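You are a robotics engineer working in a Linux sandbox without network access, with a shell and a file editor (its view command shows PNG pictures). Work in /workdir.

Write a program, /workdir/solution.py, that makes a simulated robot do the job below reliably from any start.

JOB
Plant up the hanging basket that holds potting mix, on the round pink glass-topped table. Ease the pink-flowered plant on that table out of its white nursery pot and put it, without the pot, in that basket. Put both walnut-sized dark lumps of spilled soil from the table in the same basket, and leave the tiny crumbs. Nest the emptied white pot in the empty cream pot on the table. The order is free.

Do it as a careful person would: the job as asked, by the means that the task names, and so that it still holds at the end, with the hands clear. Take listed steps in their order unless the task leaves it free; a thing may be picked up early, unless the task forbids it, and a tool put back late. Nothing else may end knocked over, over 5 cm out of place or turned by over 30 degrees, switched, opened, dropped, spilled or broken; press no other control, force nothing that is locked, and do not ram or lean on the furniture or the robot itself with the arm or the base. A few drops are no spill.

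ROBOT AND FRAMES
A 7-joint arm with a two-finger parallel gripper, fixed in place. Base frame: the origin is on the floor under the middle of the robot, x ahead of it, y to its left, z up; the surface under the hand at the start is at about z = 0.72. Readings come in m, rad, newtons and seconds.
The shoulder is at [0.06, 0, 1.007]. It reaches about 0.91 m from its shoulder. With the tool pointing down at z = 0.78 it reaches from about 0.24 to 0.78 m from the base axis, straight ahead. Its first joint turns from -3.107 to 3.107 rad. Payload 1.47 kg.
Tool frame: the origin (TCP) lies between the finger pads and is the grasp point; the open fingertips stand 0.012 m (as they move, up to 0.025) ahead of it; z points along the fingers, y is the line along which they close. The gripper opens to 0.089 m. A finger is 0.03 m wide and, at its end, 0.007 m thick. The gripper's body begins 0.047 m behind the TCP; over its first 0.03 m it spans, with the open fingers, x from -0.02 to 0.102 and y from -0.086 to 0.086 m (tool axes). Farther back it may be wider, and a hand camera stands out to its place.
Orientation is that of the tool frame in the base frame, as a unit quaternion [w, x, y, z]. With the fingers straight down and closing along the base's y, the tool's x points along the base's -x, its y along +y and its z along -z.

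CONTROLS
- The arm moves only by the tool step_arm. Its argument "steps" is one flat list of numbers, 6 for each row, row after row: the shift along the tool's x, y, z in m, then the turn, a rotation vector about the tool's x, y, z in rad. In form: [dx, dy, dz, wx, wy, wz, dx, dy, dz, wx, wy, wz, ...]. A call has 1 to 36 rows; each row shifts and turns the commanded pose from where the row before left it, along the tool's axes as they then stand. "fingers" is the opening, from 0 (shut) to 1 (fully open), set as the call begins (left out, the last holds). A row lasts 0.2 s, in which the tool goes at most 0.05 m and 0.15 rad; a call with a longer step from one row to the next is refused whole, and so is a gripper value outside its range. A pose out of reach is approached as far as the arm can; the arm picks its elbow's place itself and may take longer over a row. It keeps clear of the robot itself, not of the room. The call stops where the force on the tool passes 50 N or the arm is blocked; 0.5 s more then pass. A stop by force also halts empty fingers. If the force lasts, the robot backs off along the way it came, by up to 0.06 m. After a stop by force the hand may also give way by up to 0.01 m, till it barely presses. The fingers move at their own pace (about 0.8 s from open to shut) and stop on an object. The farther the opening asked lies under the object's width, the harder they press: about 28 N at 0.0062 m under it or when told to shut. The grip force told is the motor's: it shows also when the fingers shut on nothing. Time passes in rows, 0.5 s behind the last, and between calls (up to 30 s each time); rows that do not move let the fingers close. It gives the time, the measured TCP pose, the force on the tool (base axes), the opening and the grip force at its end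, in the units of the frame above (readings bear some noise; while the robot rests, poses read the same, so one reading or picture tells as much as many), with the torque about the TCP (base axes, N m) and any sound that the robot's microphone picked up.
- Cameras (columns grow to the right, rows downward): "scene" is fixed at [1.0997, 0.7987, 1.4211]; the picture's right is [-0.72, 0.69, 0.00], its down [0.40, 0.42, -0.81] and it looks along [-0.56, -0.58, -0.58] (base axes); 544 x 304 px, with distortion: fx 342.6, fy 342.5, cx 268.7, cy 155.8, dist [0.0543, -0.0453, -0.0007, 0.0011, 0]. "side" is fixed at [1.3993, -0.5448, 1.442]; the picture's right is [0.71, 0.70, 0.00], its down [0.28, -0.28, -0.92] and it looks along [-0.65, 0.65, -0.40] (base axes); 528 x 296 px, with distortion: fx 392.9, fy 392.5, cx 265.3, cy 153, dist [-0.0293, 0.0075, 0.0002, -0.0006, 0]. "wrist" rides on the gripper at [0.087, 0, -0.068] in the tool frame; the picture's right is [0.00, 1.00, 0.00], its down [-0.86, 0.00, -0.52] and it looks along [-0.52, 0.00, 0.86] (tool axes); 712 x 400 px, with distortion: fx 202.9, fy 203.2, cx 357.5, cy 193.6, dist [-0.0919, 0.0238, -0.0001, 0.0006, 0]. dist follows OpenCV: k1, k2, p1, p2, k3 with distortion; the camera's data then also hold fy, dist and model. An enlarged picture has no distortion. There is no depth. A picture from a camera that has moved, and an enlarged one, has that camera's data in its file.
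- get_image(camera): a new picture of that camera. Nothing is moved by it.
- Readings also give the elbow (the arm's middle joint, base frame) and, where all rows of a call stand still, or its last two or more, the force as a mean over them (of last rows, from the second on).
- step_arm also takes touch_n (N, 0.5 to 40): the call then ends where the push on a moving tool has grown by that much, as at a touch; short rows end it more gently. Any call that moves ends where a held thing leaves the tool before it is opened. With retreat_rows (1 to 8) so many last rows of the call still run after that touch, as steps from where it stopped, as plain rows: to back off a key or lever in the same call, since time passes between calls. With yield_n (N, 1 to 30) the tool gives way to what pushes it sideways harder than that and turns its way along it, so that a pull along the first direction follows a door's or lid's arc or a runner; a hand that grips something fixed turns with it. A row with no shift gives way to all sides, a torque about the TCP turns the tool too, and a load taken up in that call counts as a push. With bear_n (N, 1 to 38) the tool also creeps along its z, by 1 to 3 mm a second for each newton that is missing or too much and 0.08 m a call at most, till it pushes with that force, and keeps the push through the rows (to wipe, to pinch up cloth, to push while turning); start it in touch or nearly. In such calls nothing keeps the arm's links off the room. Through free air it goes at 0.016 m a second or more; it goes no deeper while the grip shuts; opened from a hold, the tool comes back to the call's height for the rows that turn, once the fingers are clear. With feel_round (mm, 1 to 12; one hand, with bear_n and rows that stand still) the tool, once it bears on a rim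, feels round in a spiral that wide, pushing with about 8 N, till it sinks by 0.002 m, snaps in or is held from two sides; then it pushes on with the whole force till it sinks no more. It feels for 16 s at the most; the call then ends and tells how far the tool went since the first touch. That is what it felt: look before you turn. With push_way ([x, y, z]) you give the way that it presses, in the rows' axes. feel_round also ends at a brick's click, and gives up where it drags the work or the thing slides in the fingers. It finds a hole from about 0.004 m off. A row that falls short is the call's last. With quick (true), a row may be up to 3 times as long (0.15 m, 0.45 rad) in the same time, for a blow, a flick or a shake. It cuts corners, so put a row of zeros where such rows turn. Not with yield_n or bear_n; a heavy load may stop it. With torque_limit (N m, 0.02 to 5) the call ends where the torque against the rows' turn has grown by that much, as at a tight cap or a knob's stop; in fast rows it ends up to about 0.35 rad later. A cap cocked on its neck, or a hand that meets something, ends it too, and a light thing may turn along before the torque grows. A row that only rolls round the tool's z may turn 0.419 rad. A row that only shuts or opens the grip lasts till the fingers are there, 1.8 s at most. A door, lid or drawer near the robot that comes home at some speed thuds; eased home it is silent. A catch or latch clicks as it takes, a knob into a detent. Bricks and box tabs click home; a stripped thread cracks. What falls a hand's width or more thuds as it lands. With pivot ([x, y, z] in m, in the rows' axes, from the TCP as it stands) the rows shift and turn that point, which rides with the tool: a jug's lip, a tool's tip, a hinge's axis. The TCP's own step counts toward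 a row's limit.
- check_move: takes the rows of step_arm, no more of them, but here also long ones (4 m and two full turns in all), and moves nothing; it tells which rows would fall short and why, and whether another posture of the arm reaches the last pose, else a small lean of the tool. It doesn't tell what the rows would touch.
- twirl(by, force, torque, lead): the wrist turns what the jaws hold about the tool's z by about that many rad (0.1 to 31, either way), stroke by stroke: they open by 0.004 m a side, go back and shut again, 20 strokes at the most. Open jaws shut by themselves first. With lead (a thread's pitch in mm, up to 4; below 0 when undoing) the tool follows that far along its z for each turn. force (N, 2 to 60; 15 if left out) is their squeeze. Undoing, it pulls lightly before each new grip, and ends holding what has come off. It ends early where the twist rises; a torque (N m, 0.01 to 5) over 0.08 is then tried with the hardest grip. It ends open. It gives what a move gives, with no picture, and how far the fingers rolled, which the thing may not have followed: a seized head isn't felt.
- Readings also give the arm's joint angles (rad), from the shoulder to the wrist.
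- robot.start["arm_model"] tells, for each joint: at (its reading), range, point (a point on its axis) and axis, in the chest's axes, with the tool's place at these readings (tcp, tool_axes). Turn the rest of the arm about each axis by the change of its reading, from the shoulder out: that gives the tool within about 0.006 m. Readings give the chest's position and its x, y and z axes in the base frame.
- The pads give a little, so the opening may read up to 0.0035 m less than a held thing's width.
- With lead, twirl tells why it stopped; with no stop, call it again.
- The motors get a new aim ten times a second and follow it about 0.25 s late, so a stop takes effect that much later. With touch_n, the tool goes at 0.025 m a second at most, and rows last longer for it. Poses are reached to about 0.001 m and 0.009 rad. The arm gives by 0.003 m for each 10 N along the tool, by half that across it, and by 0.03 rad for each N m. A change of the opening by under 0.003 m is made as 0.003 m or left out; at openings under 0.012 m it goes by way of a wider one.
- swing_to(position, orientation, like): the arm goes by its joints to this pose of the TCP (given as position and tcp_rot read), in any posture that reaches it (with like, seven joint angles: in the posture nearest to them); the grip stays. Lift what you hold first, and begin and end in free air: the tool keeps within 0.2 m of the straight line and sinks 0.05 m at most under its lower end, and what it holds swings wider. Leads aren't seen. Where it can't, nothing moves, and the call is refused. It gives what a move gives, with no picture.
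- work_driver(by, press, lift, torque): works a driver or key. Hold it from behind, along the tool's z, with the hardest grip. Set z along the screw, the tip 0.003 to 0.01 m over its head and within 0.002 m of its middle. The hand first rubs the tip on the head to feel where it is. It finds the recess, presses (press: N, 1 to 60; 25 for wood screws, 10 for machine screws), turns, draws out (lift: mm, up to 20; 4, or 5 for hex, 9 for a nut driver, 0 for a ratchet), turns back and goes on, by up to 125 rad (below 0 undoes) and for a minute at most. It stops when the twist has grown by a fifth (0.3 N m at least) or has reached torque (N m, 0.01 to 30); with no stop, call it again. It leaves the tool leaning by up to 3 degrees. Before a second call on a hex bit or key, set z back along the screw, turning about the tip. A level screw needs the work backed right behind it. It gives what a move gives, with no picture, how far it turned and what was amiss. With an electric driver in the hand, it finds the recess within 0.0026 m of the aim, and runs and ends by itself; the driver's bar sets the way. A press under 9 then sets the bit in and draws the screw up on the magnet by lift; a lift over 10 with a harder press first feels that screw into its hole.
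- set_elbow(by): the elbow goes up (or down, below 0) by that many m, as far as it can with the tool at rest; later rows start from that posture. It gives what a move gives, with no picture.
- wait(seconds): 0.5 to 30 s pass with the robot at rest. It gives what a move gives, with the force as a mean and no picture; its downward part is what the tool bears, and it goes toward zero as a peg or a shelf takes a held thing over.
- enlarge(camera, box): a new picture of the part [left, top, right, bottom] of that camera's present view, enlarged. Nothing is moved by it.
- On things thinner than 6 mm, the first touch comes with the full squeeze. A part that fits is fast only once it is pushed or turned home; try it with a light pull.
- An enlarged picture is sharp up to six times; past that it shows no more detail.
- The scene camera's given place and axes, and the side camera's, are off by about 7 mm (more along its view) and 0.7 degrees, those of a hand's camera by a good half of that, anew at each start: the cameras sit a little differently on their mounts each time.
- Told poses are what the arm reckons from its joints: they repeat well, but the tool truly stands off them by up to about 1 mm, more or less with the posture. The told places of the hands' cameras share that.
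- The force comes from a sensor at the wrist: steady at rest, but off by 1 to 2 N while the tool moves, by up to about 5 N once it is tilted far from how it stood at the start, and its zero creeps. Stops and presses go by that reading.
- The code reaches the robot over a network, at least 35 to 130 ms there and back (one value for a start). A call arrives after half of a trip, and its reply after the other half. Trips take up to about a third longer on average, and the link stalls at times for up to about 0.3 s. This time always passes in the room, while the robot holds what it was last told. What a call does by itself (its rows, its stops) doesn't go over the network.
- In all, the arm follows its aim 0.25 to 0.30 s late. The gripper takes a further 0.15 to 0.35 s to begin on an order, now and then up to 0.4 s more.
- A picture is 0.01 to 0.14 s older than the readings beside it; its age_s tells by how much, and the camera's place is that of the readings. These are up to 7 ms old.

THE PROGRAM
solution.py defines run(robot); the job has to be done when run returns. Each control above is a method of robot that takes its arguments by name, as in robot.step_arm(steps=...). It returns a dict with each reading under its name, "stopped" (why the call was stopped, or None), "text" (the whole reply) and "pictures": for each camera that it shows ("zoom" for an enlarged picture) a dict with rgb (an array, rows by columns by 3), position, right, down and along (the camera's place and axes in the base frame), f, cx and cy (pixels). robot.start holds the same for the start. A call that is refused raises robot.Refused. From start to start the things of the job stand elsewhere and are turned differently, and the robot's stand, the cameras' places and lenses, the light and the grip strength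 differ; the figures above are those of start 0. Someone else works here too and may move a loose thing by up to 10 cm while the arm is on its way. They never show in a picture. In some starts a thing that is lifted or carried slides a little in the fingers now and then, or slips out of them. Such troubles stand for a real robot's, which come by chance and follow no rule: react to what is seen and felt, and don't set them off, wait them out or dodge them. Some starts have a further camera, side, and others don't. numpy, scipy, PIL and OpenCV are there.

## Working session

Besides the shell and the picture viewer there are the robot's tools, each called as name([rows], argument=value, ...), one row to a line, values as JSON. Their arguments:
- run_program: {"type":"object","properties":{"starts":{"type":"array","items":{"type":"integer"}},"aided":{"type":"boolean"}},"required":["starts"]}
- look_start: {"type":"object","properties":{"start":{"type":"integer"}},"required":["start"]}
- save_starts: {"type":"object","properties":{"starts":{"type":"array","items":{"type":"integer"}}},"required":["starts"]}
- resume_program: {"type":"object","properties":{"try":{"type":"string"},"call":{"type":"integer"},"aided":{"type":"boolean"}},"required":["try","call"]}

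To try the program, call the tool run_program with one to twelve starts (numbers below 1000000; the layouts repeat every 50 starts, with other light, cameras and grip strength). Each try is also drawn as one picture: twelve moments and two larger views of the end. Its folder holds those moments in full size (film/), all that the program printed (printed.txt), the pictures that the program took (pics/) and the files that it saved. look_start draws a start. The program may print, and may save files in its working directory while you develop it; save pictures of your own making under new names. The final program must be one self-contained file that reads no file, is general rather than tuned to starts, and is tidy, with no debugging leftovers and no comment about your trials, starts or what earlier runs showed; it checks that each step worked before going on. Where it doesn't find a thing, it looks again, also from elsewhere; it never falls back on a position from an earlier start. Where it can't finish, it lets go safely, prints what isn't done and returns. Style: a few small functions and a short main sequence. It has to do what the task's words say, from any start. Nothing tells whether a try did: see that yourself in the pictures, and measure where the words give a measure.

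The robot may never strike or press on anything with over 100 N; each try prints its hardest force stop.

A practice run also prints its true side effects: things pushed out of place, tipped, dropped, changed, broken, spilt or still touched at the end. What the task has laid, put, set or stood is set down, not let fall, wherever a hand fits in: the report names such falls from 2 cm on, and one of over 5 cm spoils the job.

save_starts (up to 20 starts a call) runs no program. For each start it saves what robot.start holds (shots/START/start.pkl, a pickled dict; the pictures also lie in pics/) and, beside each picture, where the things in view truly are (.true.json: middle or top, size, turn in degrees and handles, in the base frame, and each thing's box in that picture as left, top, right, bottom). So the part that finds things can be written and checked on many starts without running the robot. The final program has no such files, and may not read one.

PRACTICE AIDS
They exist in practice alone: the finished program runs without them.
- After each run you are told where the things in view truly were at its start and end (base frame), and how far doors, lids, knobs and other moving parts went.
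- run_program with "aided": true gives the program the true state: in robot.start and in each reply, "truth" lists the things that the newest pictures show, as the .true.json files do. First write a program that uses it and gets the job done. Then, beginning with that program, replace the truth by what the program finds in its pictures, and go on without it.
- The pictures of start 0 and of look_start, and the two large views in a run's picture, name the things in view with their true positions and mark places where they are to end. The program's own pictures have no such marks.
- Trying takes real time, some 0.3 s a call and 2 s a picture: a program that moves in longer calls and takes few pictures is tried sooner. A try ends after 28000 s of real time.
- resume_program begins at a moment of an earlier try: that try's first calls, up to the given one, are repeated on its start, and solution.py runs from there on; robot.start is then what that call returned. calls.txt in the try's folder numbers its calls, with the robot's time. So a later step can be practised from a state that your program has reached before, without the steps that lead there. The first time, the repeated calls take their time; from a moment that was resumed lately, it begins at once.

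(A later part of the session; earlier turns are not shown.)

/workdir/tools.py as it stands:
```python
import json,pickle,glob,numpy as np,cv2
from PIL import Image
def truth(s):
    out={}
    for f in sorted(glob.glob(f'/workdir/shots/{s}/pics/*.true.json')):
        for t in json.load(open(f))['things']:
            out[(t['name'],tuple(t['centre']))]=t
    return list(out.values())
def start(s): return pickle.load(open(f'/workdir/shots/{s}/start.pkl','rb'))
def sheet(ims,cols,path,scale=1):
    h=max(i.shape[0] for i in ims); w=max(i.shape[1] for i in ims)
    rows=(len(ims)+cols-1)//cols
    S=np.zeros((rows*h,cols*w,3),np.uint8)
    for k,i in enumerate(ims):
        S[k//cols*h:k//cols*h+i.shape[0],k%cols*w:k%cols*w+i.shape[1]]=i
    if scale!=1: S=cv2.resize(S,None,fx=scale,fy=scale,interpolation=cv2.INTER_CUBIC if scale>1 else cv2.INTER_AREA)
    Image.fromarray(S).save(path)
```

View /workdir/v/a.png

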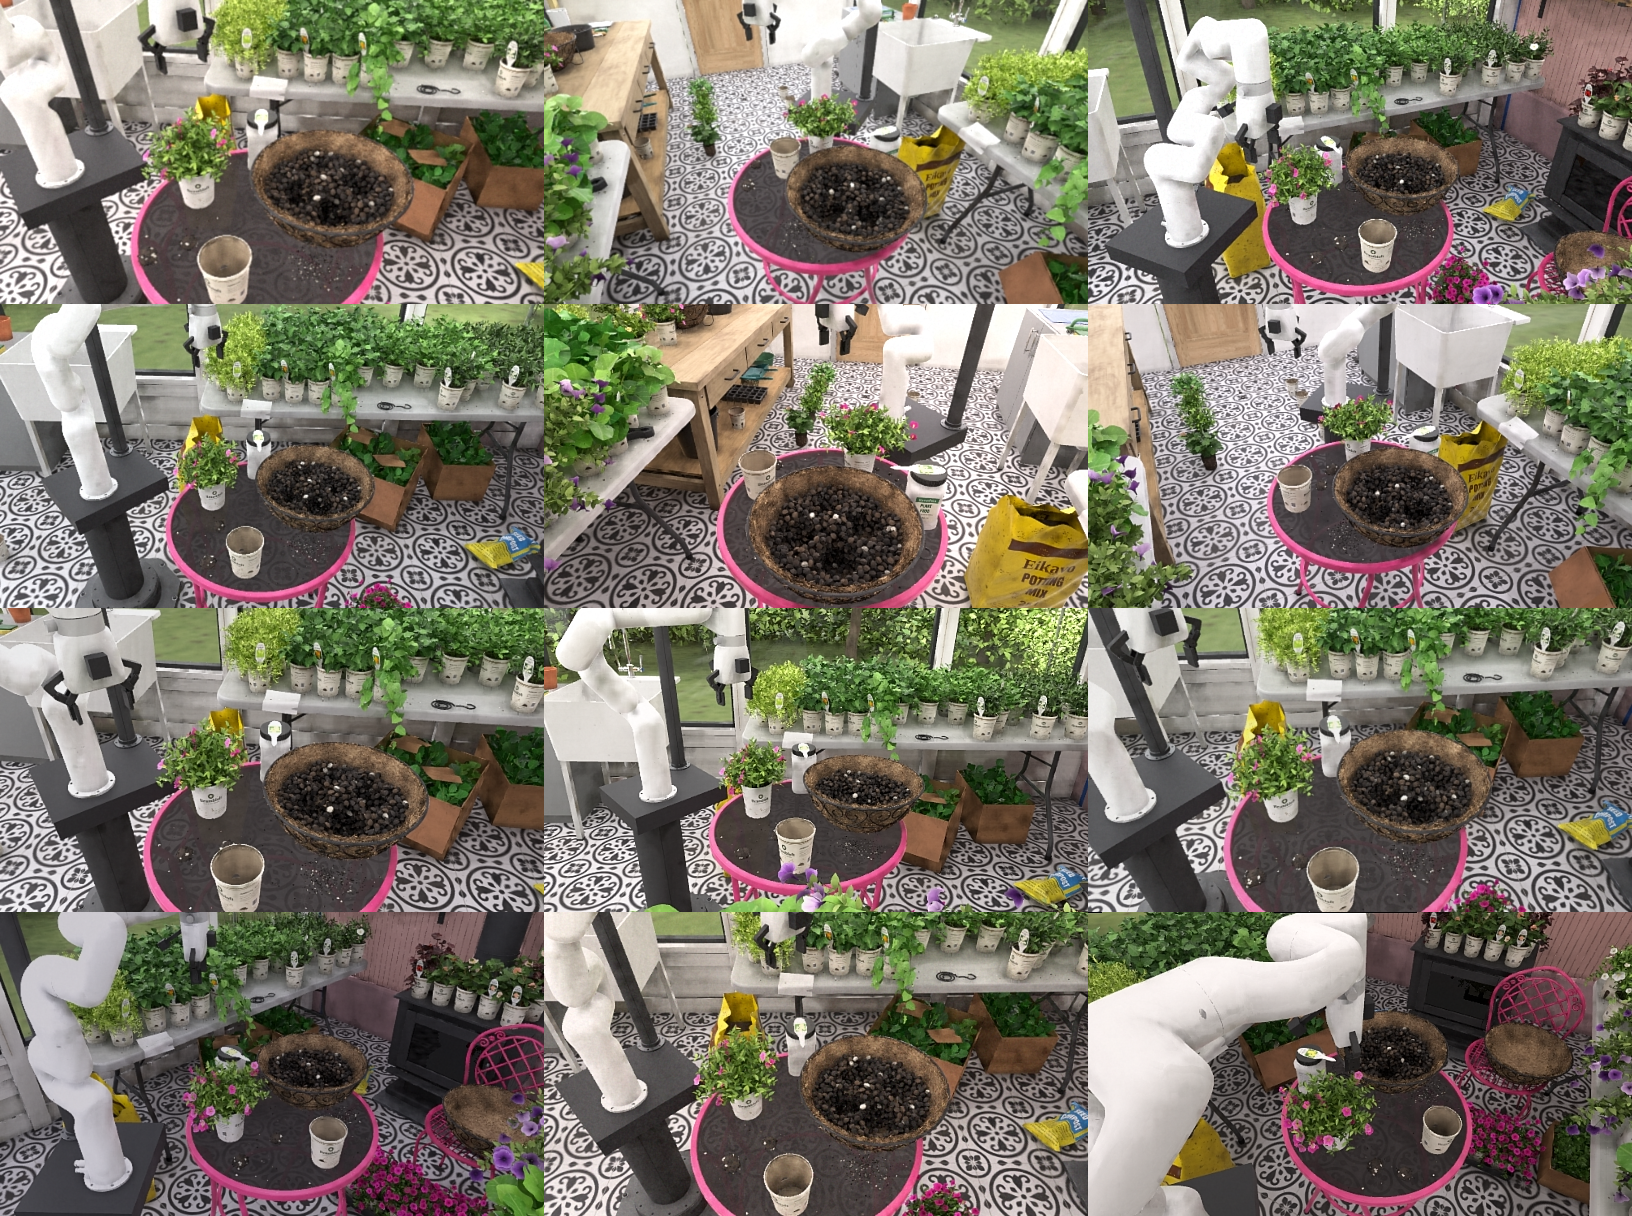

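View /workdir/v/b.png

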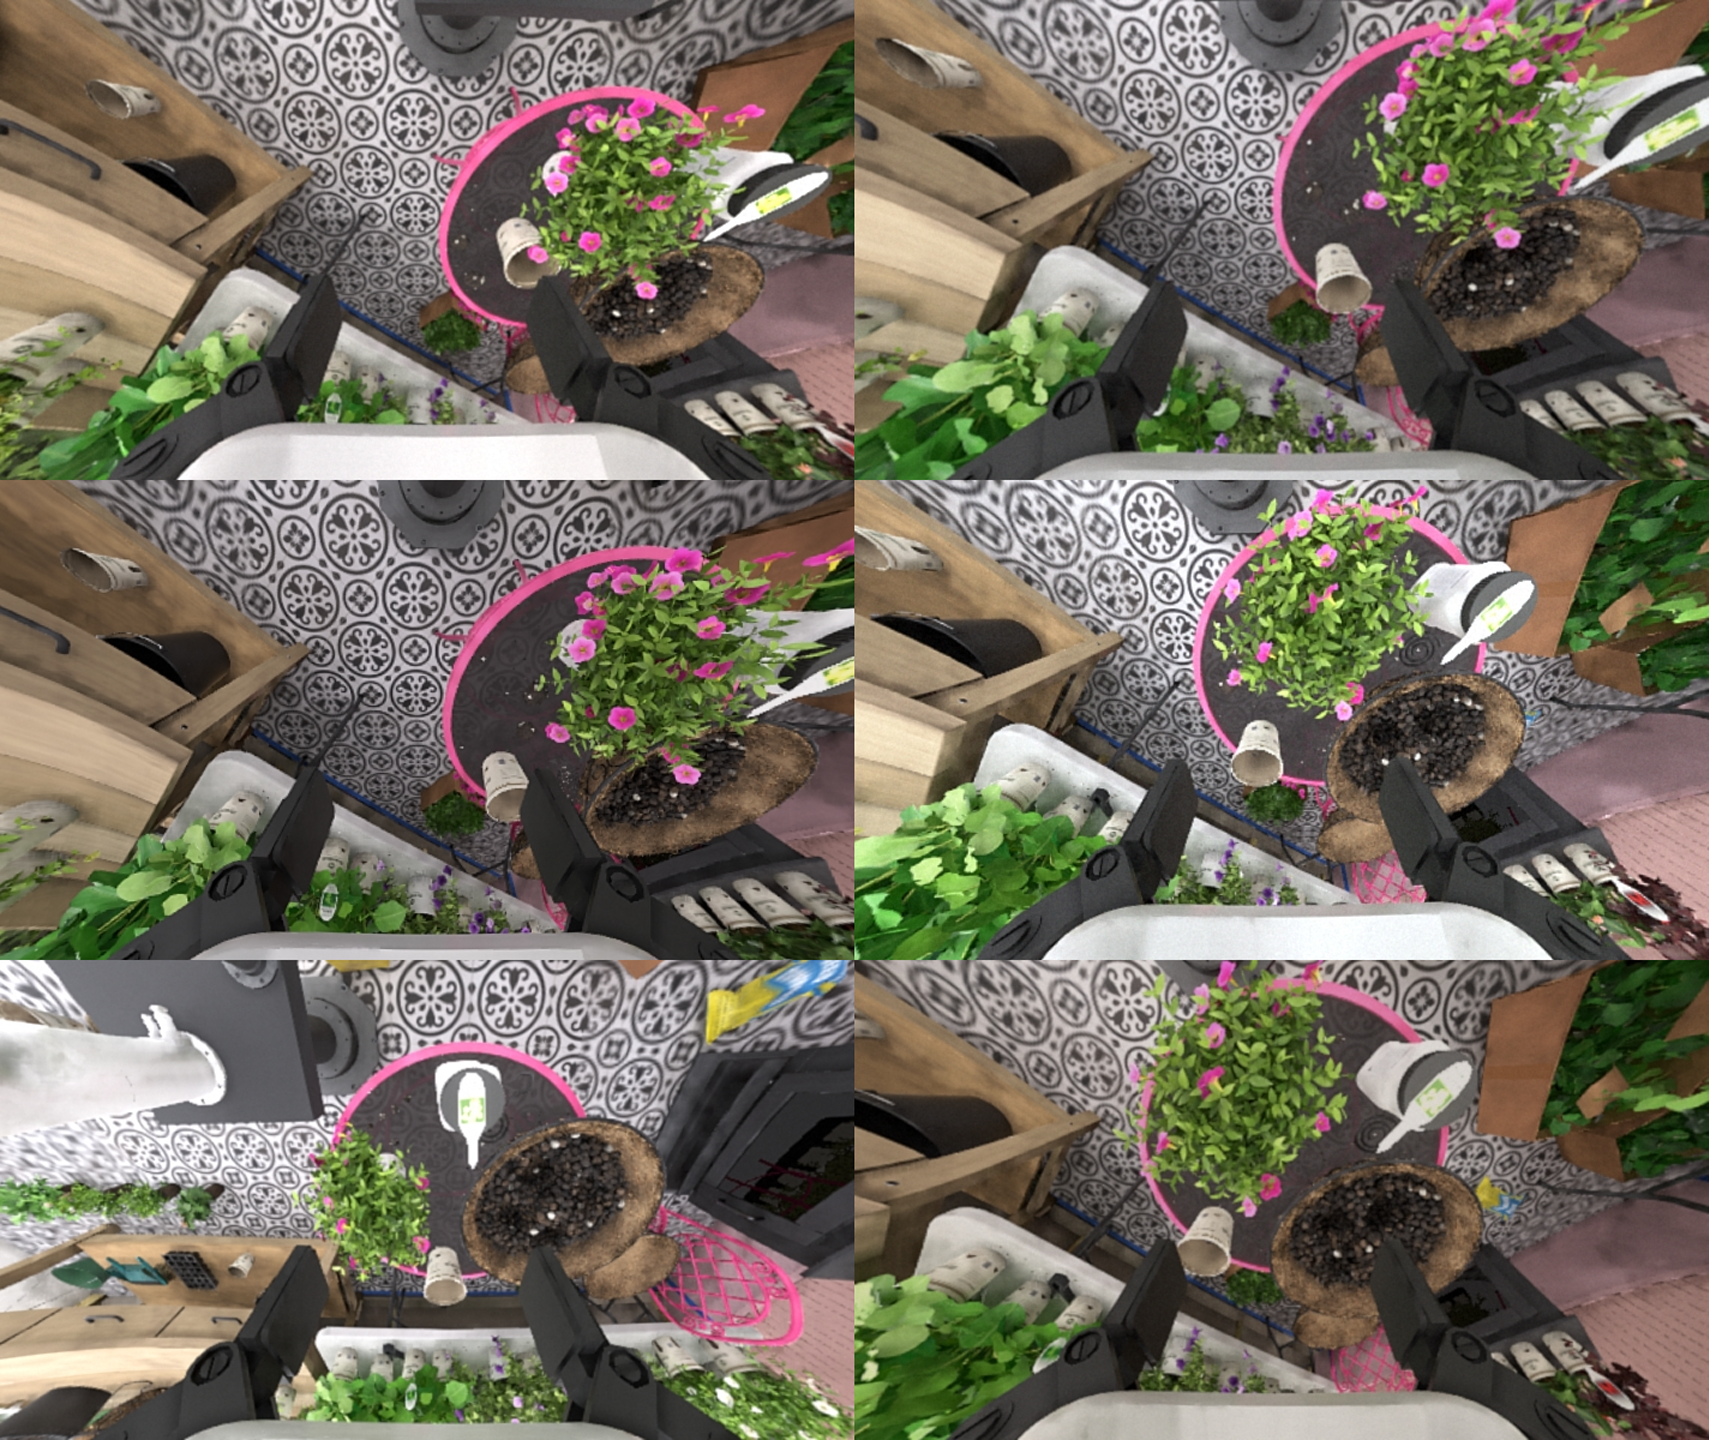

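```bash
cd /workdir; cat > lib.py <<'E'
import numpy as np, cv2
from scipy.spatial.transform import Rotation as Rot

def rot_of(r):
    w,x,y,z=r['tcp_rot']; return Rot.from_quat([x,y,z,w]).as_matrix()
def frame(az,pitch=0.0,roll=0.0):
    """fingers down, camera looking towards azimuth az; pitch leans the fingers towards az"""
    R=Rot.from_euler('z',az).as_matrix()@Rot.from_euler('y',-pitch).as_matrix()@np.diag([-1.,1,-1])
    return R@Rot.from_euler('z',roll).as_matrix()
class Arm:
    def __init__(s,robot):
        s.robot=robot; s.r=robot.start
    @property
    def p(s): return np.array(s.r['position'])
    @property
    def R(s): return rot_of(s.r)
    def rows(s,p,R,step=0.04,turn=0.13,p0=None,R0=None):
        p0=s.p if p0 is None else p0; R0=s.R if R0 is None else R0
        rv=Rot.from_matrix(R0.T@R).as_rotvec(); d=np.array(p)-p0
        n=max(1,int(np.ceil(max(np.linalg.norm(d)/step,np.linalg.norm(rv)/turn))))
        out=[]
        for i in range(n):
            Ri=R0@Rot.from_rotvec(rv*i/n).as_matrix()
            out.append(list(Ri.T@d/n)+list(rv/n))
        return out
    def go(s,p,R=None,step=0.04,turn=0.13,**k):
        R=s.R if R is None else R
        rows=s.rows(p,R,step,turn)
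        for i in range(0,len(rows),36):
            s.r=s.robot.step_arm(steps=[float(v) for r in rows[i:i+36] for v in r],**k)
            if s.r['stopped']: break
        s.log('go',p)
        return s.r
    def grip(s,w,n=1):
        s.r=s.robot.step_arm(steps=[0.]*6*n,fingers=float(np.clip(w/0.089,0,1))); s.log('grip %.4f'%w)
    def wait(s,t=0.5):
        s.r=s.robot.wait(seconds=t); s.log('wait')
    def log(s,tag,p=None):
        r=s.r
        print(tag,'' if p is None else np.round(p,3),'->',r['position'],'F',r['ft_force'],'T',r['wrist_torque'],'w',r['grip_width'],r['finger_force'],'stop',r['stopped'],[ (k,r[k]) for k in r if 'sound' in k])
def thing(r,name):
    return [t for t in r['truth'] if t['name']==name] if isinstance(r['truth'],list) else [t for t in r['truth']['things'] if t['name']==name]
E
cat > mk.sh <<'E'
#!/bin/bash
cat lib.py $1 > solution.py
E
chmod +x mk.sh
cat > e1.py <<'E'
def run(robot):
    a=Arm(robot)
    print(type(robot.start['truth']))
    P=np.array([0.413,0.158,0.84])
    a.go([0.45,0.1,1.15])
    print(a.r['text'], list(a.r.keys()), list(a.r.get('pictures',{})))
    r=robot.get_image(camera='wrist'); print(r['text'], list(r.keys()))
    r=robot.enlarge(camera='side',box=[150,125,260,225]); print(r['text'],{k:(v if k!='rgb' else v.shape) for k,v in r['pictures']['zoom'].items()})
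    r=robot.enlarge(camera='scene',box=[190,140,365,280])
    a.go([0.62,0.33,1.05],frame(0.6,-0.3))
    robot.get_image(camera='wrist')
    robot.enlarge(camera='wrist',box=[200,40,510,300])
    a.go([0.52,0.0,1.1],frame(0))
    a.go([0.52,-0.03,0.9],frame(0))
    robot.get_image(camera='wrist')
    robot.enlarge(camera='wrist',box=[250,50,480,250])
    a.go([0.46,-0.08,0.92],frame(0))
    a.go([0.44,-0.05,0.84],frame(1.7,0.9))
    robot.get_image(camera='wrist')
    robot.enlarge(camera='wrist',box=[230,30,480,280])
E
./mk.sh e1.py
```

```text
(no output)
```

run_program(starts=[0], aided=true)

```text
start 0: the program ran to its end; ended at 15 s after 15 calls; force stops 0; side effects: none; picture: runs/004_start0/film.png
truly, at the start (base frame, m): pink calibrachoa plant middle [0.413, 0.158, 0.776], turned -45.0 degrees; planted hanging basket middle [0.679, 0.379, 0.798], turned -35.0 degrees; soil clod middle [0.441, -0.01, 0.736], turned 29.0 degrees; soil clod middle [0.57, 0.038, 0.732], turned -29.0 degrees; pink calibrachoa nursery pot middle [0.413, 0.158, 0.781], turned -165.0 degrees; spare nursery pot middle [0.707, 0.057, 0.781], turned -45.0 degrees; plant label middle [0.417, 0.374, 0.89], turned 51.0 degrees; plant food jar lid middle [0.395, 0.393, 0.88], turned -39.0 degrees; pink calibrachoa shoots middle [0.412, 0.221, 0.901], turned to 0.2 degrees (shut 0.0, open -50.0); plant food jar middle [0.395, 0.393, 0.803], turned -39.0 degrees; pink calibrachoa shoots middle [0.343, 0.167, 0.874], turned to 0.2 degrees (shut 0.0, open -50.0); pink calibrachoa shoots middle [0.473, 0.154, 0.904], turned to 0.1 degrees (shut 0.0, open -50.0); pink calibrachoa shoots middle [0.419, 0.096, 0.896], turned to 0.1 degrees (shut 0.0, open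 -50.0); basket hanger hook middle [0.481, 0.474, 0.723], turned 15.0 degrees
truly, at the end (base frame, m): pink calibrachoa plant middle [0.413, 0.158, 0.776], turned -45.0 degrees; planted hanging basket middle [0.679, 0.379, 0.798], turned -35.0 degrees; soil clod middle [0.441, -0.01, 0.736], turned 29.0 degrees; soil clod middle [0.57, 0.038, 0.732], turned -29.0 degrees; pink calibrachoa nursery pot middle [0.413, 0.158, 0.781], turned -165.0 degrees; spare nursery pot middle [0.707, 0.057, 0.781], turned -45.0 degrees; pink calibrachoa shoots middle [0.419, 0.096, 0.896], turned to 0.1 degrees (shut 0.0, open -50.0); pink calibrachoa shoots middle [0.473, 0.154, 0.904], turned to 0.1 degrees (shut 0.0, open -50.0); pink calibrachoa shoots middle [0.343, 0.167, 0.874], turned to 0.2 degrees (shut 0.0, open -50.0); pink calibrachoa shoots middle [0.412, 0.221, 0.901], turned to 0.2 degrees (shut 0.0, open -50.0); soil crumb middle [0.341, 0.168, 0.725], turned -45.0 degrees; soil crumb middle [0.336, 0.272, 0.725], turned -45.0 degrees
truly, parts that move: pink calibrachoa shoots turns from 0 (shut) to -50 (open) degrees: 0.2 at the start, 0.2 to 0.2 on the way, 0.2 at the end; pink calibrachoa shoots turns from 0 (shut) to -50 (open) degrees: 0.2 at the start, 0.2 to 0.2 on the way, 0.2 at the end; pink calibrachoa shoots turns from 0 (shut) to -50 (open) degrees: 0.1 at the start, 0.1 to 0.1 on the way, 0.1 at the end; pink calibrachoa shoots turns from 0 (shut) to -50 (open) degrees: 0.1 at the start, 0.1 to 0.1 on the way, 0.1 at the end
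<class 'list'>
go [0.45 0.1  1.15] -> [0.4499, 0.0998, 1.1495] F [0.1, 0.0, -0.4] T [-0.01, 0.01, 0.0] w 0.0887 0.2 stop None []
time_s: 2.4
position: [0.4499, 0.0998, 1.1495]
tcp_rot: [-0.001, -0.001, 1.0, 0.001]
ft_force: [0.1, 0.0, -0.4]
wrist_torque: [-0.01, 0.01, 0.0]
grip_width: 0.0887
finger_force: 0.2
joint angles: [0.66, -0.234, -0.342, 1.745, -0.077, 1.618, -2.82]
elbow: [0.0551, -0.026, 1.303]
joints allow a turn about the tool's z of: [5.934, -0.175]
chest position: [-0.0001, -0.0, 1.0069]
chest axes: [[1.0, 0.0, 0.0], [0.0, 1.0, 0.0], [0.0, 0.0, 1.0]] ['stopped', 'text', 'time_s', 'position', 'tcp_rot', 'ft_force', 'wrist_torque', 'grip_width', 'finger_force', 'joint angles', 'elbow', "joints allow a turn about the tool's z of", 'chest position', 'chest axes', 'truth', 'pictures'] []
taken ['stopped', 'text', 'taken', 'truth', 'pictures']
2.95 times; it has an f, cx and cy of its own {'position': array([ 1.3993, -0.5448,  1.442 ]), 'right': array([0.7105, 0.7037, 0.    ]), 'down': array([ 0.2814, -0.2841, -0.9166]), 'along': array([-0.645 ,  0.6513, -0.3999]), 'f': 1159.3, 'cx': 442.3, 'cy': 82.9, 'age_s': 0.107, 'rgb': (296, 528, 3)}
go [0.62 0.33 1.05] -> [0.5755, 0.2687, 1.0749] F [-0.2, -0.1, 0.2] T [0.01, -0.03, 0.0] w 0.0887 0.0 stop None []
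go [0.52 0.   1.1 ] -> [0.5201, 0.0007, 1.1007] F [0.2, -0.2, -0.1] T [0.02, 0.03, 0.0] w 0.0887 0.1 stop None []
go [ 0.52 -0.03  0.9 ] -> [0.5203, -0.0304, 0.9] F [0.1, 0.2, 0.1] T [-0.04, 0.01, -0.01] w 0.0887 0.1 stop None []
go [ 0.46 -0.08  0.92] -> [0.4597, -0.0799, 0.9203] F [-0.4, 0.2, -0.3] T [-0.02, -0.05, 0.0] w 0.0887 0.0 stop None []
go [ 0.44 -0.05  0.84] -> [0.453, -0.068, 0.8909] F [0.4, 1.1, 0.1] T [-0.17, 0.06, -0.01] w 0.0887 0.1 stop None []
```

```bash
cd /workdir; ls runs/004_start0 runs/004_start0/pics; cat runs/004_start0/calls.txt; python3 -c "
from tools import *
fs=sorted(glob.glob('runs/004_start0/pics/*.png'))
fs=[f for f in fs if '000_' not in f]
print(fs)
sheet([np.array(Image.open(f).convert('RGB')) for f in fs[1:]],2,'v/a.png',1.2)"
```

```text
runs/004_start0:
calls.txt
film
film.png
pics
printed.txt
solution.py

runs/004_start0/pics:
000_scene.json
000_scene.png
000_side.json
000_side.png
000_wrist.json
000_wrist.png
002_wrist.json
002_wrist.png
003_zoom.json
003_zoom.png
004_zoom.json
004_zoom.png
006_wrist.json
006_wrist.png
008_zoom.json
008_zoom.png
012_wrist.json
012_wrist.png
013_zoom.json
013_zoom.png
016_wrist.json
016_wrist.png
017_zoom.json
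017_zoom.png
1 2.4 s step_arm
2 2.5 s get_image
3 2.6 s enlarge
4 2.7 s enlarge
5 4.9 s step_arm
6 5.0 s get_image
7 5.1 s enlarge
8 8.6 s step_arm
9 11.3 s step_arm
10 11.4 s get_image
11 11.5 s enlarge
12 12.8 s step_arm
13 14.8 s step_arm
14 14.9 s get_image
15 15.0 s enlarge
['runs/004_start0/pics/002_wrist.png', 'runs/004_start0/pics/003_zoom.png', 'runs/004_start0/pics/004_zoom.png', 'runs/004_start0/pics/006_wrist.png', 'runs/004_start0/pics/008_zoom.png', 'runs/004_start0/pics/012_wrist.png', 'runs/004_start0/pics/013_zoom.png', 'runs/004_start0/pics/016_wrist.png', 'runs/004_start0/pics/017_zoom.png']
```

View /workdir/v/a.png

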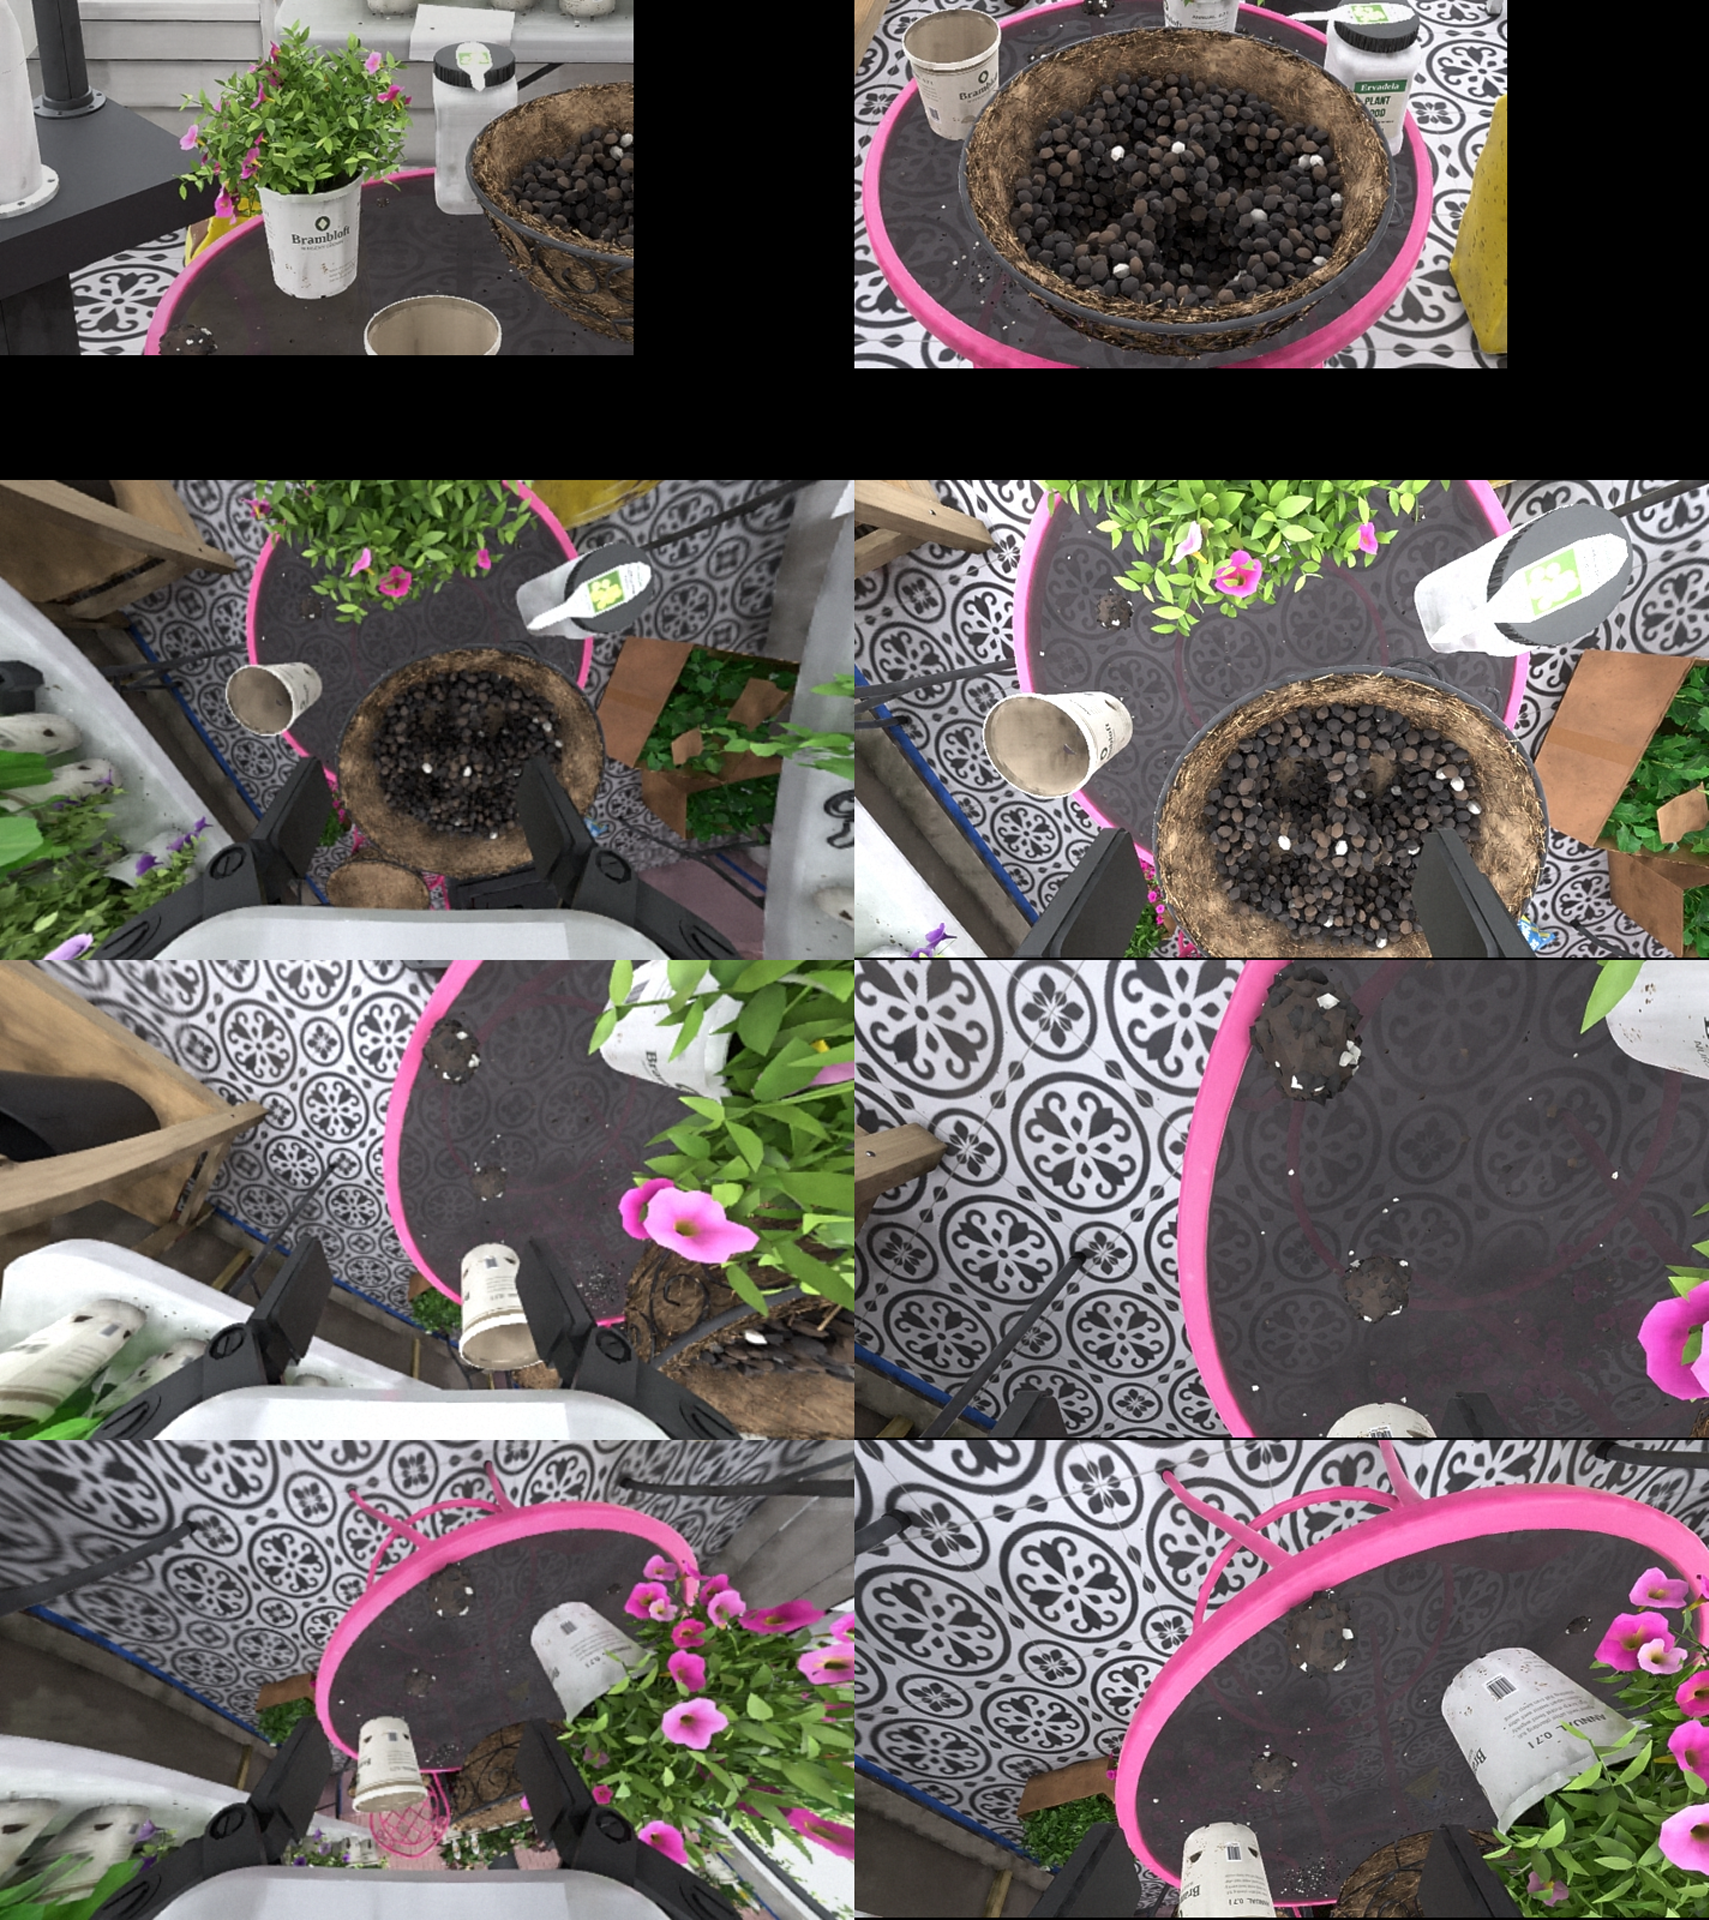

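```bash
cd /workdir; cat > e2.py <<'E'
def run(robot):
    a=Arm(robot)
    P=np.array([0.413,0.158])
    az=-np.pi/4
    a.go([*P,1.08],frame(az))
    a.grip(0.06,3)
    for z in (1.0,0.97,0.94,0.92,0.90,0.88,0.87,0.86,0.855):
        a.go([*P,z],frame(az),touch_n=8); a.wait()
        if z in (0.94,0.9,0.855):
            r=robot.enlarge(camera='side',box=[150,110,260,225])
            print([(t['centre'],t.get('now')) for t in r['truth'] if 'calibr' in t['name']])
    robot.get_image(camera='wrist')
    for w in (0.05,0.04,0.035,0.03,0.026,0.022,0.018,0.014,0.01):
        a.grip(w,2)
        if a.r['finger_force']>3: break
    r=robot.enlarge(camera='side',box=[150,110,260,225])
    for z in (0.86,0.87,0.89,0.92,0.99):
        a.go([*P,z],frame(az),step=0.005); a.wait()
        r=robot.enlarge(camera='side',box=[130,70,280,225])
        print([(t['centre'],t.get('now')) for t in r['truth'] if 'calibr' in t['name']])
    robot.get_image(camera='wrist')
E
./mk.sh e2.py
```

```text
(no output)
```

run_program(starts=[0], aided=true)

```text
start 0: the program ran to its end; ended at 56 s after 46 calls; force stops 2, the hardest at 60 N; side effects: pink main shoots1 is still touched; pink main shoots3 is still touched; pink main shoots2 is still touched; pink main shoots4 is still touched; picture: runs/005_start0/film.png
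truly, at the start (base frame, m): pink calibrachoa plant middle [0.413, 0.158, 0.776], turned -45.0 degrees; planted hanging basket middle [0.679, 0.379, 0.798], turned -35.0 degrees; soil clod middle [0.441, -0.01, 0.736], turned 29.0 degrees; soil clod middle [0.57, 0.038, 0.732], turned -29.0 degrees; pink calibrachoa nursery pot middle [0.413, 0.158, 0.781], turned -165.0 degrees; spare nursery pot middle [0.707, 0.057, 0.781], turned -45.0 degrees; plant label middle [0.417, 0.374, 0.89], turned 51.0 degrees; plant food jar lid middle [0.395, 0.393, 0.88], turned -39.0 degrees; pink calibrachoa shoots middle [0.412, 0.221, 0.901], turned to 0.2 degrees (shut 0.0, open -50.0); plant food jar middle [0.395, 0.393, 0.803], turned -39.0 degrees; pink calibrachoa shoots middle [0.343, 0.167, 0.874], turned to 0.2 degrees (shut 0.0, open -50.0); pink calibrachoa shoots middle [0.473, 0.154, 0.904], turned to 0.1 degrees (shut 0.0, open -50.0); pink calibrachoa shoots middle [0.419, 0.096, 0.896], turned to 0.1 degrees (shut 0.0, open -50.0); basket hanger hook middle [0.481, 0.474, 0.723], turned 15.0 degrees
truly, at the end (base frame, m): pink calibrachoa plant middle [0.418, 0.165, 0.779], turned -81.0 degrees; planted hanging basket middle [0.679, 0.379, 0.798], turned -35.0 degrees; soil clod middle [0.441, -0.01, 0.736], turned 29.0 degrees; soil clod middle [0.57, 0.038, 0.732], turned -29.0 degrees; pink calibrachoa nursery pot middle [0.418, 0.164, 0.782], turned -178.0 degrees; spare nursery pot middle [0.707, 0.057, 0.781], turned -45.0 degrees; pink calibrachoa shoots middle [0.377, 0.104, 0.89], turned to 4.0 degrees (shut 0.0, open -50.0); pink calibrachoa shoots middle [0.468, 0.114, 0.897], turned to 10.3 degrees (shut 0.0, open -50.0); pink calibrachoa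 shoots middle [0.452, 0.22, 0.901], turned to 7.6 degrees (shut 0.0, open -50.0); pink calibrachoa shoots middle [0.353, 0.217, 0.856], turned to 16.5 degrees (shut 0.0, open -50.0); plant label middle [0.417, 0.374, 0.89], turned 51.0 degrees; plant food jar lid middle [0.395, 0.393, 0.88], turned -39.0 degrees; soil crumb middle [0.339, 0.305, 0.724], turned -45.0 degrees; plant food jar middle [0.395, 0.393, 0.803], turned -39.0 degrees; basket hanger cord middle [0.498, 0.392, 0.723]; basket hanger hook middle [0.481, 0.474, 0.723], turned 15.0 degrees
truly, parts that move: pink calibrachoa shoots turns from 0 (shut) to -50 (open) degrees: 0.2 at the start, 0.2 to 3.6 on the way, 3.6 at the end; pink calibrachoa shoots turns from 0 (shut) to -50 (open) degrees: 0.2 at the start, 0.2 to 0.9 on the way, 0.9 at the end; pink calibrachoa shoots turns from 0 (shut) to -50 (open) degrees: 0.1 at the start, 0.1 to 3.2 on the way, 3.2 at the end; pink calibrachoa shoots turns from 0 (shut) to -50 (open) degrees: 0.1 at the start, 0.1 to 0.2 on the way, 0.2 at the end; pink calibrachoa shoots turns from 0 (shut) to -50 (open) degrees: 3.8 at the start, 2 to 3.8 on the way, 2 at the end; pink calibrachoa shoots turns from 0 (shut) to -50 (open) degrees: 0.2 at the start, 0.2 to 0.2 on the way, 0.2 at the end; pink calibrachoa shoots turns from 0 (shut) to -50 (open) degrees: 3.6 at the start, 3.6 to 4.1 on the way, 4.1 at the end; pink calibrachoa shoots turns from 0 (shut) to -50 (open) degrees: 1.6 at the start, 1.6 to 1.6 on the way, 1.6 at the end
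 is now the measured one []
go [0.413 0.158 0.86 ] -> [0.4151, 0.1602, 0.9638] F [-1.4, -0.3, 3.3] T [-0.04, 0.04, -0.01] w 0.022 4.0 stop stopped in row 4: the held thing left the tool; the commanded pose is now the measured one []
wait  -> [0.4151, 0.1596, 0.9624] F [-0.4, -0.1, 0.7] T [0.01, -0.04, 0.0] w 0.036 0.0 stop None []
[([0.419, 0.161, 0.776], None), ([0.417, 0.162, 0.781], None), ([0.472, 0.127, 0.902], 2.4), ([0.449, 0.218, 0.9], 1.2), ([0.393, 0.104, 0.894], 1.4), ([0.361, 0.204, 0.872], 1.7)]
go [0.413 0.158 0.87 ] -> [0.4212, 0.1618, 0.9644] F [-1.3, -0.7, 3.9] T [-0.03, 0.1, -0.01] w 0.0236 6.0 stop stopped in row 8: the force on the tool passed its limit at 60 N (the readings are from after the stop); the commanded pose is now the measured one []
wait  -> [0.4213, 0.1617, 0.9639] F [-0.5, -0.4, 4.1] T [-0.01, 0.09, -0.01] w 0.0268 16.3 stop None []
[([0.421, 0.163, 0.776], None), ([0.419, 0.163, 0.781], None), ([0.473, 0.123, 0.9], 4.3), ([0.391, 0.11, 0.895], 0.4), ([0.457, 0.217, 0.9], 1.4), ([0.366, 0.212, 0.87], 3.6)]
go [0.413 0.158 0.89 ] -> [0.4238, 0.163, 0.9631] F [-0.2, 0.2, 2.4] T [-0.02, 0.09, -0.02] w 0.0268 0.0 stop stopped in row 8: the force on the tool passed its limit at 58 N (the readings are from after the stop); the commanded pose is now the measured one []
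wait  -> [0.4248, 0.1628, 0.9633] F [-0.8, -0.7, 4.0] T [-0.01, 0.07, 0.05] w 0.0275 15.3 stop None []
[([0.423, 0.164, 0.776], None), ([0.421, 0.164, 0.781], None), ([0.472, 0.122, 0.901], 3.6), ([0.461, 0.217, 0.9], 1.5), ([0.39, 0.111, 0.895], 0.8), ([0.37, 0.215, 0.871], 2.4)]
go [0.413 0.158 0.92 ] -> [0.4175, 0.1596, 0.9351] F [-1.2, -1.4, 27.4] T [-0.48, 0.23, 0.06] w 0.0324 7.8 stop None []
wait  -> [0.4176, 0.1597, 0.9352] F [-1.2, -0.9, 27.7] T [-0.54, 0.24, -0.01] w 0.0317 15.9 stop None []
[([0.422, 0.167, 0.776], None), ([0.421, 0.165, 0.781], None), ([0.392, 0.117, 0.898], -3.1), ([0.461, 0.221, 0.898], 3.5), ([0.479, 0.119, 0.892], 11.7), ([0.363, 0.222, 0.856], 15.9)]
go [0.413 0.158 0.99 ] -> [0.4116, 0.1569, 0.9418] F [0.5, 0.7, 0.8] T [-0.04, 0.02, -0.02] w 0.0275 0.1 stop stopped in row 6: the held thing left the tool; the commanded pose is now the measured one []
wait  -> [0.4117, 0.1571, 0.9427] F [0.8, 0.5, 2.4] T [0.01, -0.02, -0.02] w 0.0337 0.1 stop None []
[([0.417, 0.164, 0.78], None), ([0.417, 0.163, 0.783], None), ([0.464, 0.111, 0.899], 9.8), ([0.375, 0.101, 0.889], 3.7), ([0.454, 0.222, 0.897], 13.9), ([0.351, 0.214, 0.857], 16.6)]
```

```bash
cd /workdir; cut -c1-230 runs/005_start0/printed.txt | head -36; python3 -c "
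from tools import *
fs=sorted(glob.glob('runs/005_start0/pics/*zoom.png'))
sheet([np.array(Image.open(f).convert('RGB'))[:,100:430] for f in fs[:8]],4,'v/a.png',1.2)"
```

```text
go [0.413 0.158 1.08 ] -> [0.4129, 0.158, 1.0795] F [0.1, 0.1, 0.0] T [-0.02, 0.02, 0.0] w 0.0887 0.2 stop None []
grip 0.0600  -> [0.4129, 0.158, 1.0795] F [0.2, 0.1, 0.1] T [-0.02, 0.03, 0.0] w 0.0599 0.2 stop None []
go [0.413 0.158 1.   ] -> [0.4132, 0.1575, 1.0] F [0.0, 0.0, 0.0] T [-0.02, 0.0, 0.0] w 0.0599 0.1 stop None []
wait  -> [0.4133, 0.1574, 1.0004] F [0.1, 0.0, -0.1] T [-0.01, 0.01, 0.0] w 0.0599 0.1 stop None []
go [0.413 0.158 0.97 ] -> [0.4127, 0.1585, 0.9731] F [-1.3, -0.4, 7.1] T [-0.04, 0.19, 0.02] w 0.0608 1.9 stop None []
wait  -> [0.4124, 0.1584, 0.9728] F [-1.2, -0.7, 7.0] T [-0.02, 0.21, 0.02] w 0.0608 2.1 stop None []
go [0.413 0.158 0.94 ] -> [0.413, 0.1582, 0.971] F [-0.1, 0.1, 0.5] T [-0.03, 0.01, 0.01] w 0.054 0.1 stop stopped in row 1: the force on the tool changed by as much as was asked; the commanded pose now lies on the row's line, as 
wait  -> [0.4126, 0.158, 0.9715] F [0.1, 0.6, 0.4] T [-0.01, -0.01, 0.01] w 0.0599 0.5 stop None []
[([0.413, 0.158, 0.776], None), ([0.413, 0.158, 0.781], None), ([0.475, 0.148, 0.902], 2.0), ([0.413, 0.096, 0.895], 0.2), ([0.418, 0.226, 0.897], 4.1), ([0.343, 0.174, 0.872], 1.6)]
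go [0.413 0.158 0.92 ] -> [0.4131, 0.1578, 0.9622] F [0.2, 0.0, 0.6] T [0.09, 0.02, 0.01] w 0.054 0.3 stop stopped in row 1: the force on the tool changed by as much as was asked; the commanded pose now lies on the row's line, as 
wait  -> [0.4128, 0.158, 0.9625] F [-0.1, -0.4, 0.0] T [0.05, 0.0, 0.0] w 0.0599 0.1 stop None []
go [0.413 0.158 0.9  ] -> [0.4134, 0.1585, 0.9625] F [-2.1, -0.6, 5.1] T [-0.1, 0.02, -0.03] w 0.0508 2.1 stop stopped in row 1: the force on the tool changed by as much as was asked; the commanded pose now lies on the row's line,
wait  -> [0.4126, 0.1585, 0.96] F [-0.6, -0.2, 0.5] T [0.02, -0.01, 0.0] w 0.0599 0.7 stop None []
[([0.416, 0.16, 0.776], None), ([0.415, 0.16, 0.781], None), ([0.477, 0.14, 0.901], 2.9), ([0.405, 0.098, 0.894], 2.0), ([0.433, 0.229, 0.895], 6.0), ([0.349, 0.187, 0.872], 1.6)]
go [0.413 0.158 0.88 ] -> [0.4138, 0.1586, 0.9616] F [-1.5, 0.0, 4.0] T [-0.11, 0.04, -0.02] w 0.0544 1.6 stop stopped in row 1: the force on the tool changed by as much as was asked; the commanded pose now lies on the row's line,
wait  -> [0.4125, 0.1582, 0.9596] F [0.3, -1.0, 2.4] T [-0.04, 0.01, 0.03] w 0.0599 0.7 stop None []
go [0.413 0.158 0.87 ] -> [0.4126, 0.1586, 0.9614] F [-2.2, -0.4, 5.0] T [-0.13, -0.06, -0.04] w 0.0544 2.4 stop stopped in row 1: the force on the tool changed by as much as was asked; the commanded pose now lies on the row's lin
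wait  -> [0.4126, 0.1588, 0.96] F [-0.9, -0.4, 2.6] T [-0.03, 0.05, 0.0] w 0.0599 0.8 stop None []
go [0.413 0.158 0.86 ] -> [0.4128, 0.1583, 0.9617] F [-1.5, -0.3, 3.1] T [-0.03, 0.01, -0.03] w 0.0553 0.8 stop stopped in row 1: the force on the tool changed by as much as was asked; the commanded pose now lies on the row's line
wait  -> [0.4124, 0.1584, 0.9595] F [-0.7, -0.3, 0.9] T [0.0, 0.01, -0.01] w 0.0599 0.6 stop None []
go [0.413 0.158 0.855] -> [0.413, 0.1587, 0.9605] F [-1.7, -1.2, 5.2] T [-0.18, 0.16, -0.04] w 0.0569 3.2 stop stopped in row 1: the force on the tool changed by as much as was asked; the commanded pose now lies on the row's line,
wait  -> [0.4126, 0.1585, 0.9599] F [-1.4, -0.3, 3.1] T [-0.13, 0.06, -0.03] w 0.0616 1.9 stop None []
[([0.417, 0.161, 0.776], None), ([0.415, 0.16, 0.781], None), ([0.407, 0.099, 0.895], 1.1), ([0.477, 0.14, 0.902], 2.3), ([0.434, 0.229, 0.896], 5.8), ([0.351, 0.188, 0.873], 1.5)]
grip 0.0500  -> [0.4132, 0.1587, 0.964] F [0.1, 0.1, 0.6] T [0.05, 0.0, 0.01] w 0.0455 0.1 stop stopped in row 2: the held thing left the tool; the commanded pose is now the measured one []
grip 0.0400  -> [0.4134, 0.1588, 0.9642] F [0.2, 0.0, 0.3] T [0.03, 0.01, 0.01] w 0.04 0.1 stop None []
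grip 0.0350  -> [0.4134, 0.1589, 0.9645] F [0.2, 0.1, 0.8] T [0.06, -0.01, 0.01] w 0.0353 0.3 stop None []
grip 0.0300  -> [0.4137, 0.1592, 0.9655] F [0.3, 0.6, 2.7] T [0.04, 0.03, -0.01] w 0.0288 3.0 stop None []
grip 0.0260  -> [0.4131, 0.1591, 0.9649] F [0.2, 0.0, 1.9] T [0.02, 0.07, -0.01] w 0.0281 5.7 stop stopped in row 2: the held thing left the tool; the commanded pose is now the measured one []
go [0.413 0.158 0.86 ] -> [0.4151, 0.1602, 0.9638] F [-1.4, -0.3, 3.3] T [-0.04, 0.04, -0.01] w 0.022 4.0 stop stopped in row 4: the held thing left the tool; the commanded pose is now the measured one []
wait  -> [0.4151, 0.1596, 0.9624] F [-0.4, -0.1, 0.7] T [0.01, -0.04, 0.0] w 0.036 0.0 stop None []
[([0.419, 0.161, 0.776], None), ([0.417, 0.162, 0.781], None), ([0.472, 0.127, 0.902], 2.4), ([0.449, 0.218, 0.9], 1.2), ([0.393, 0.104, 0.894], 1.4), ([0.361, 0.204, 0.872], 1.7)]
go [0.413 0.158 0.87 ] -> [0.4212, 0.1618, 0.9644] F [-1.3, -0.7, 3.9] T [-0.03, 0.1, -0.01] w 0.0236 6.0 stop stopped in row 8: the force on the tool passed its limit at 60 N (the readings are from after the stop); the commanded 
wait  -> [0.4213, 0.1617, 0.9639] F [-0.5, -0.4, 4.1] T [-0.01, 0.09, -0.01] w 0.0268 16.3 stop None []
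[([0.421, 0.163, 0.776], None), ([0.419, 0.163, 0.781], None), ([0.473, 0.123, 0.9], 4.3), ([0.391, 0.11, 0.895], 0.4), ([0.457, 0.217, 0.9], 1.4), ([0.366, 0.212, 0.87], 3.6)]
go [0.413 0.158 0.89 ] -> [0.4238, 0.163, 0.9631] F [-0.2, 0.2, 2.4] T [-0.02, 0.09, -0.02] w 0.0268 0.0 stop stopped in row 8: the force on the tool passed its limit at 58 N (the readings are from after the stop); the commanded p
wait  -> [0.4248, 0.1628, 0.9633] F [-0.8, -0.7, 4.0] T [-0.01, 0.07, 0.05] w 0.0275 15.3 stop None []
```

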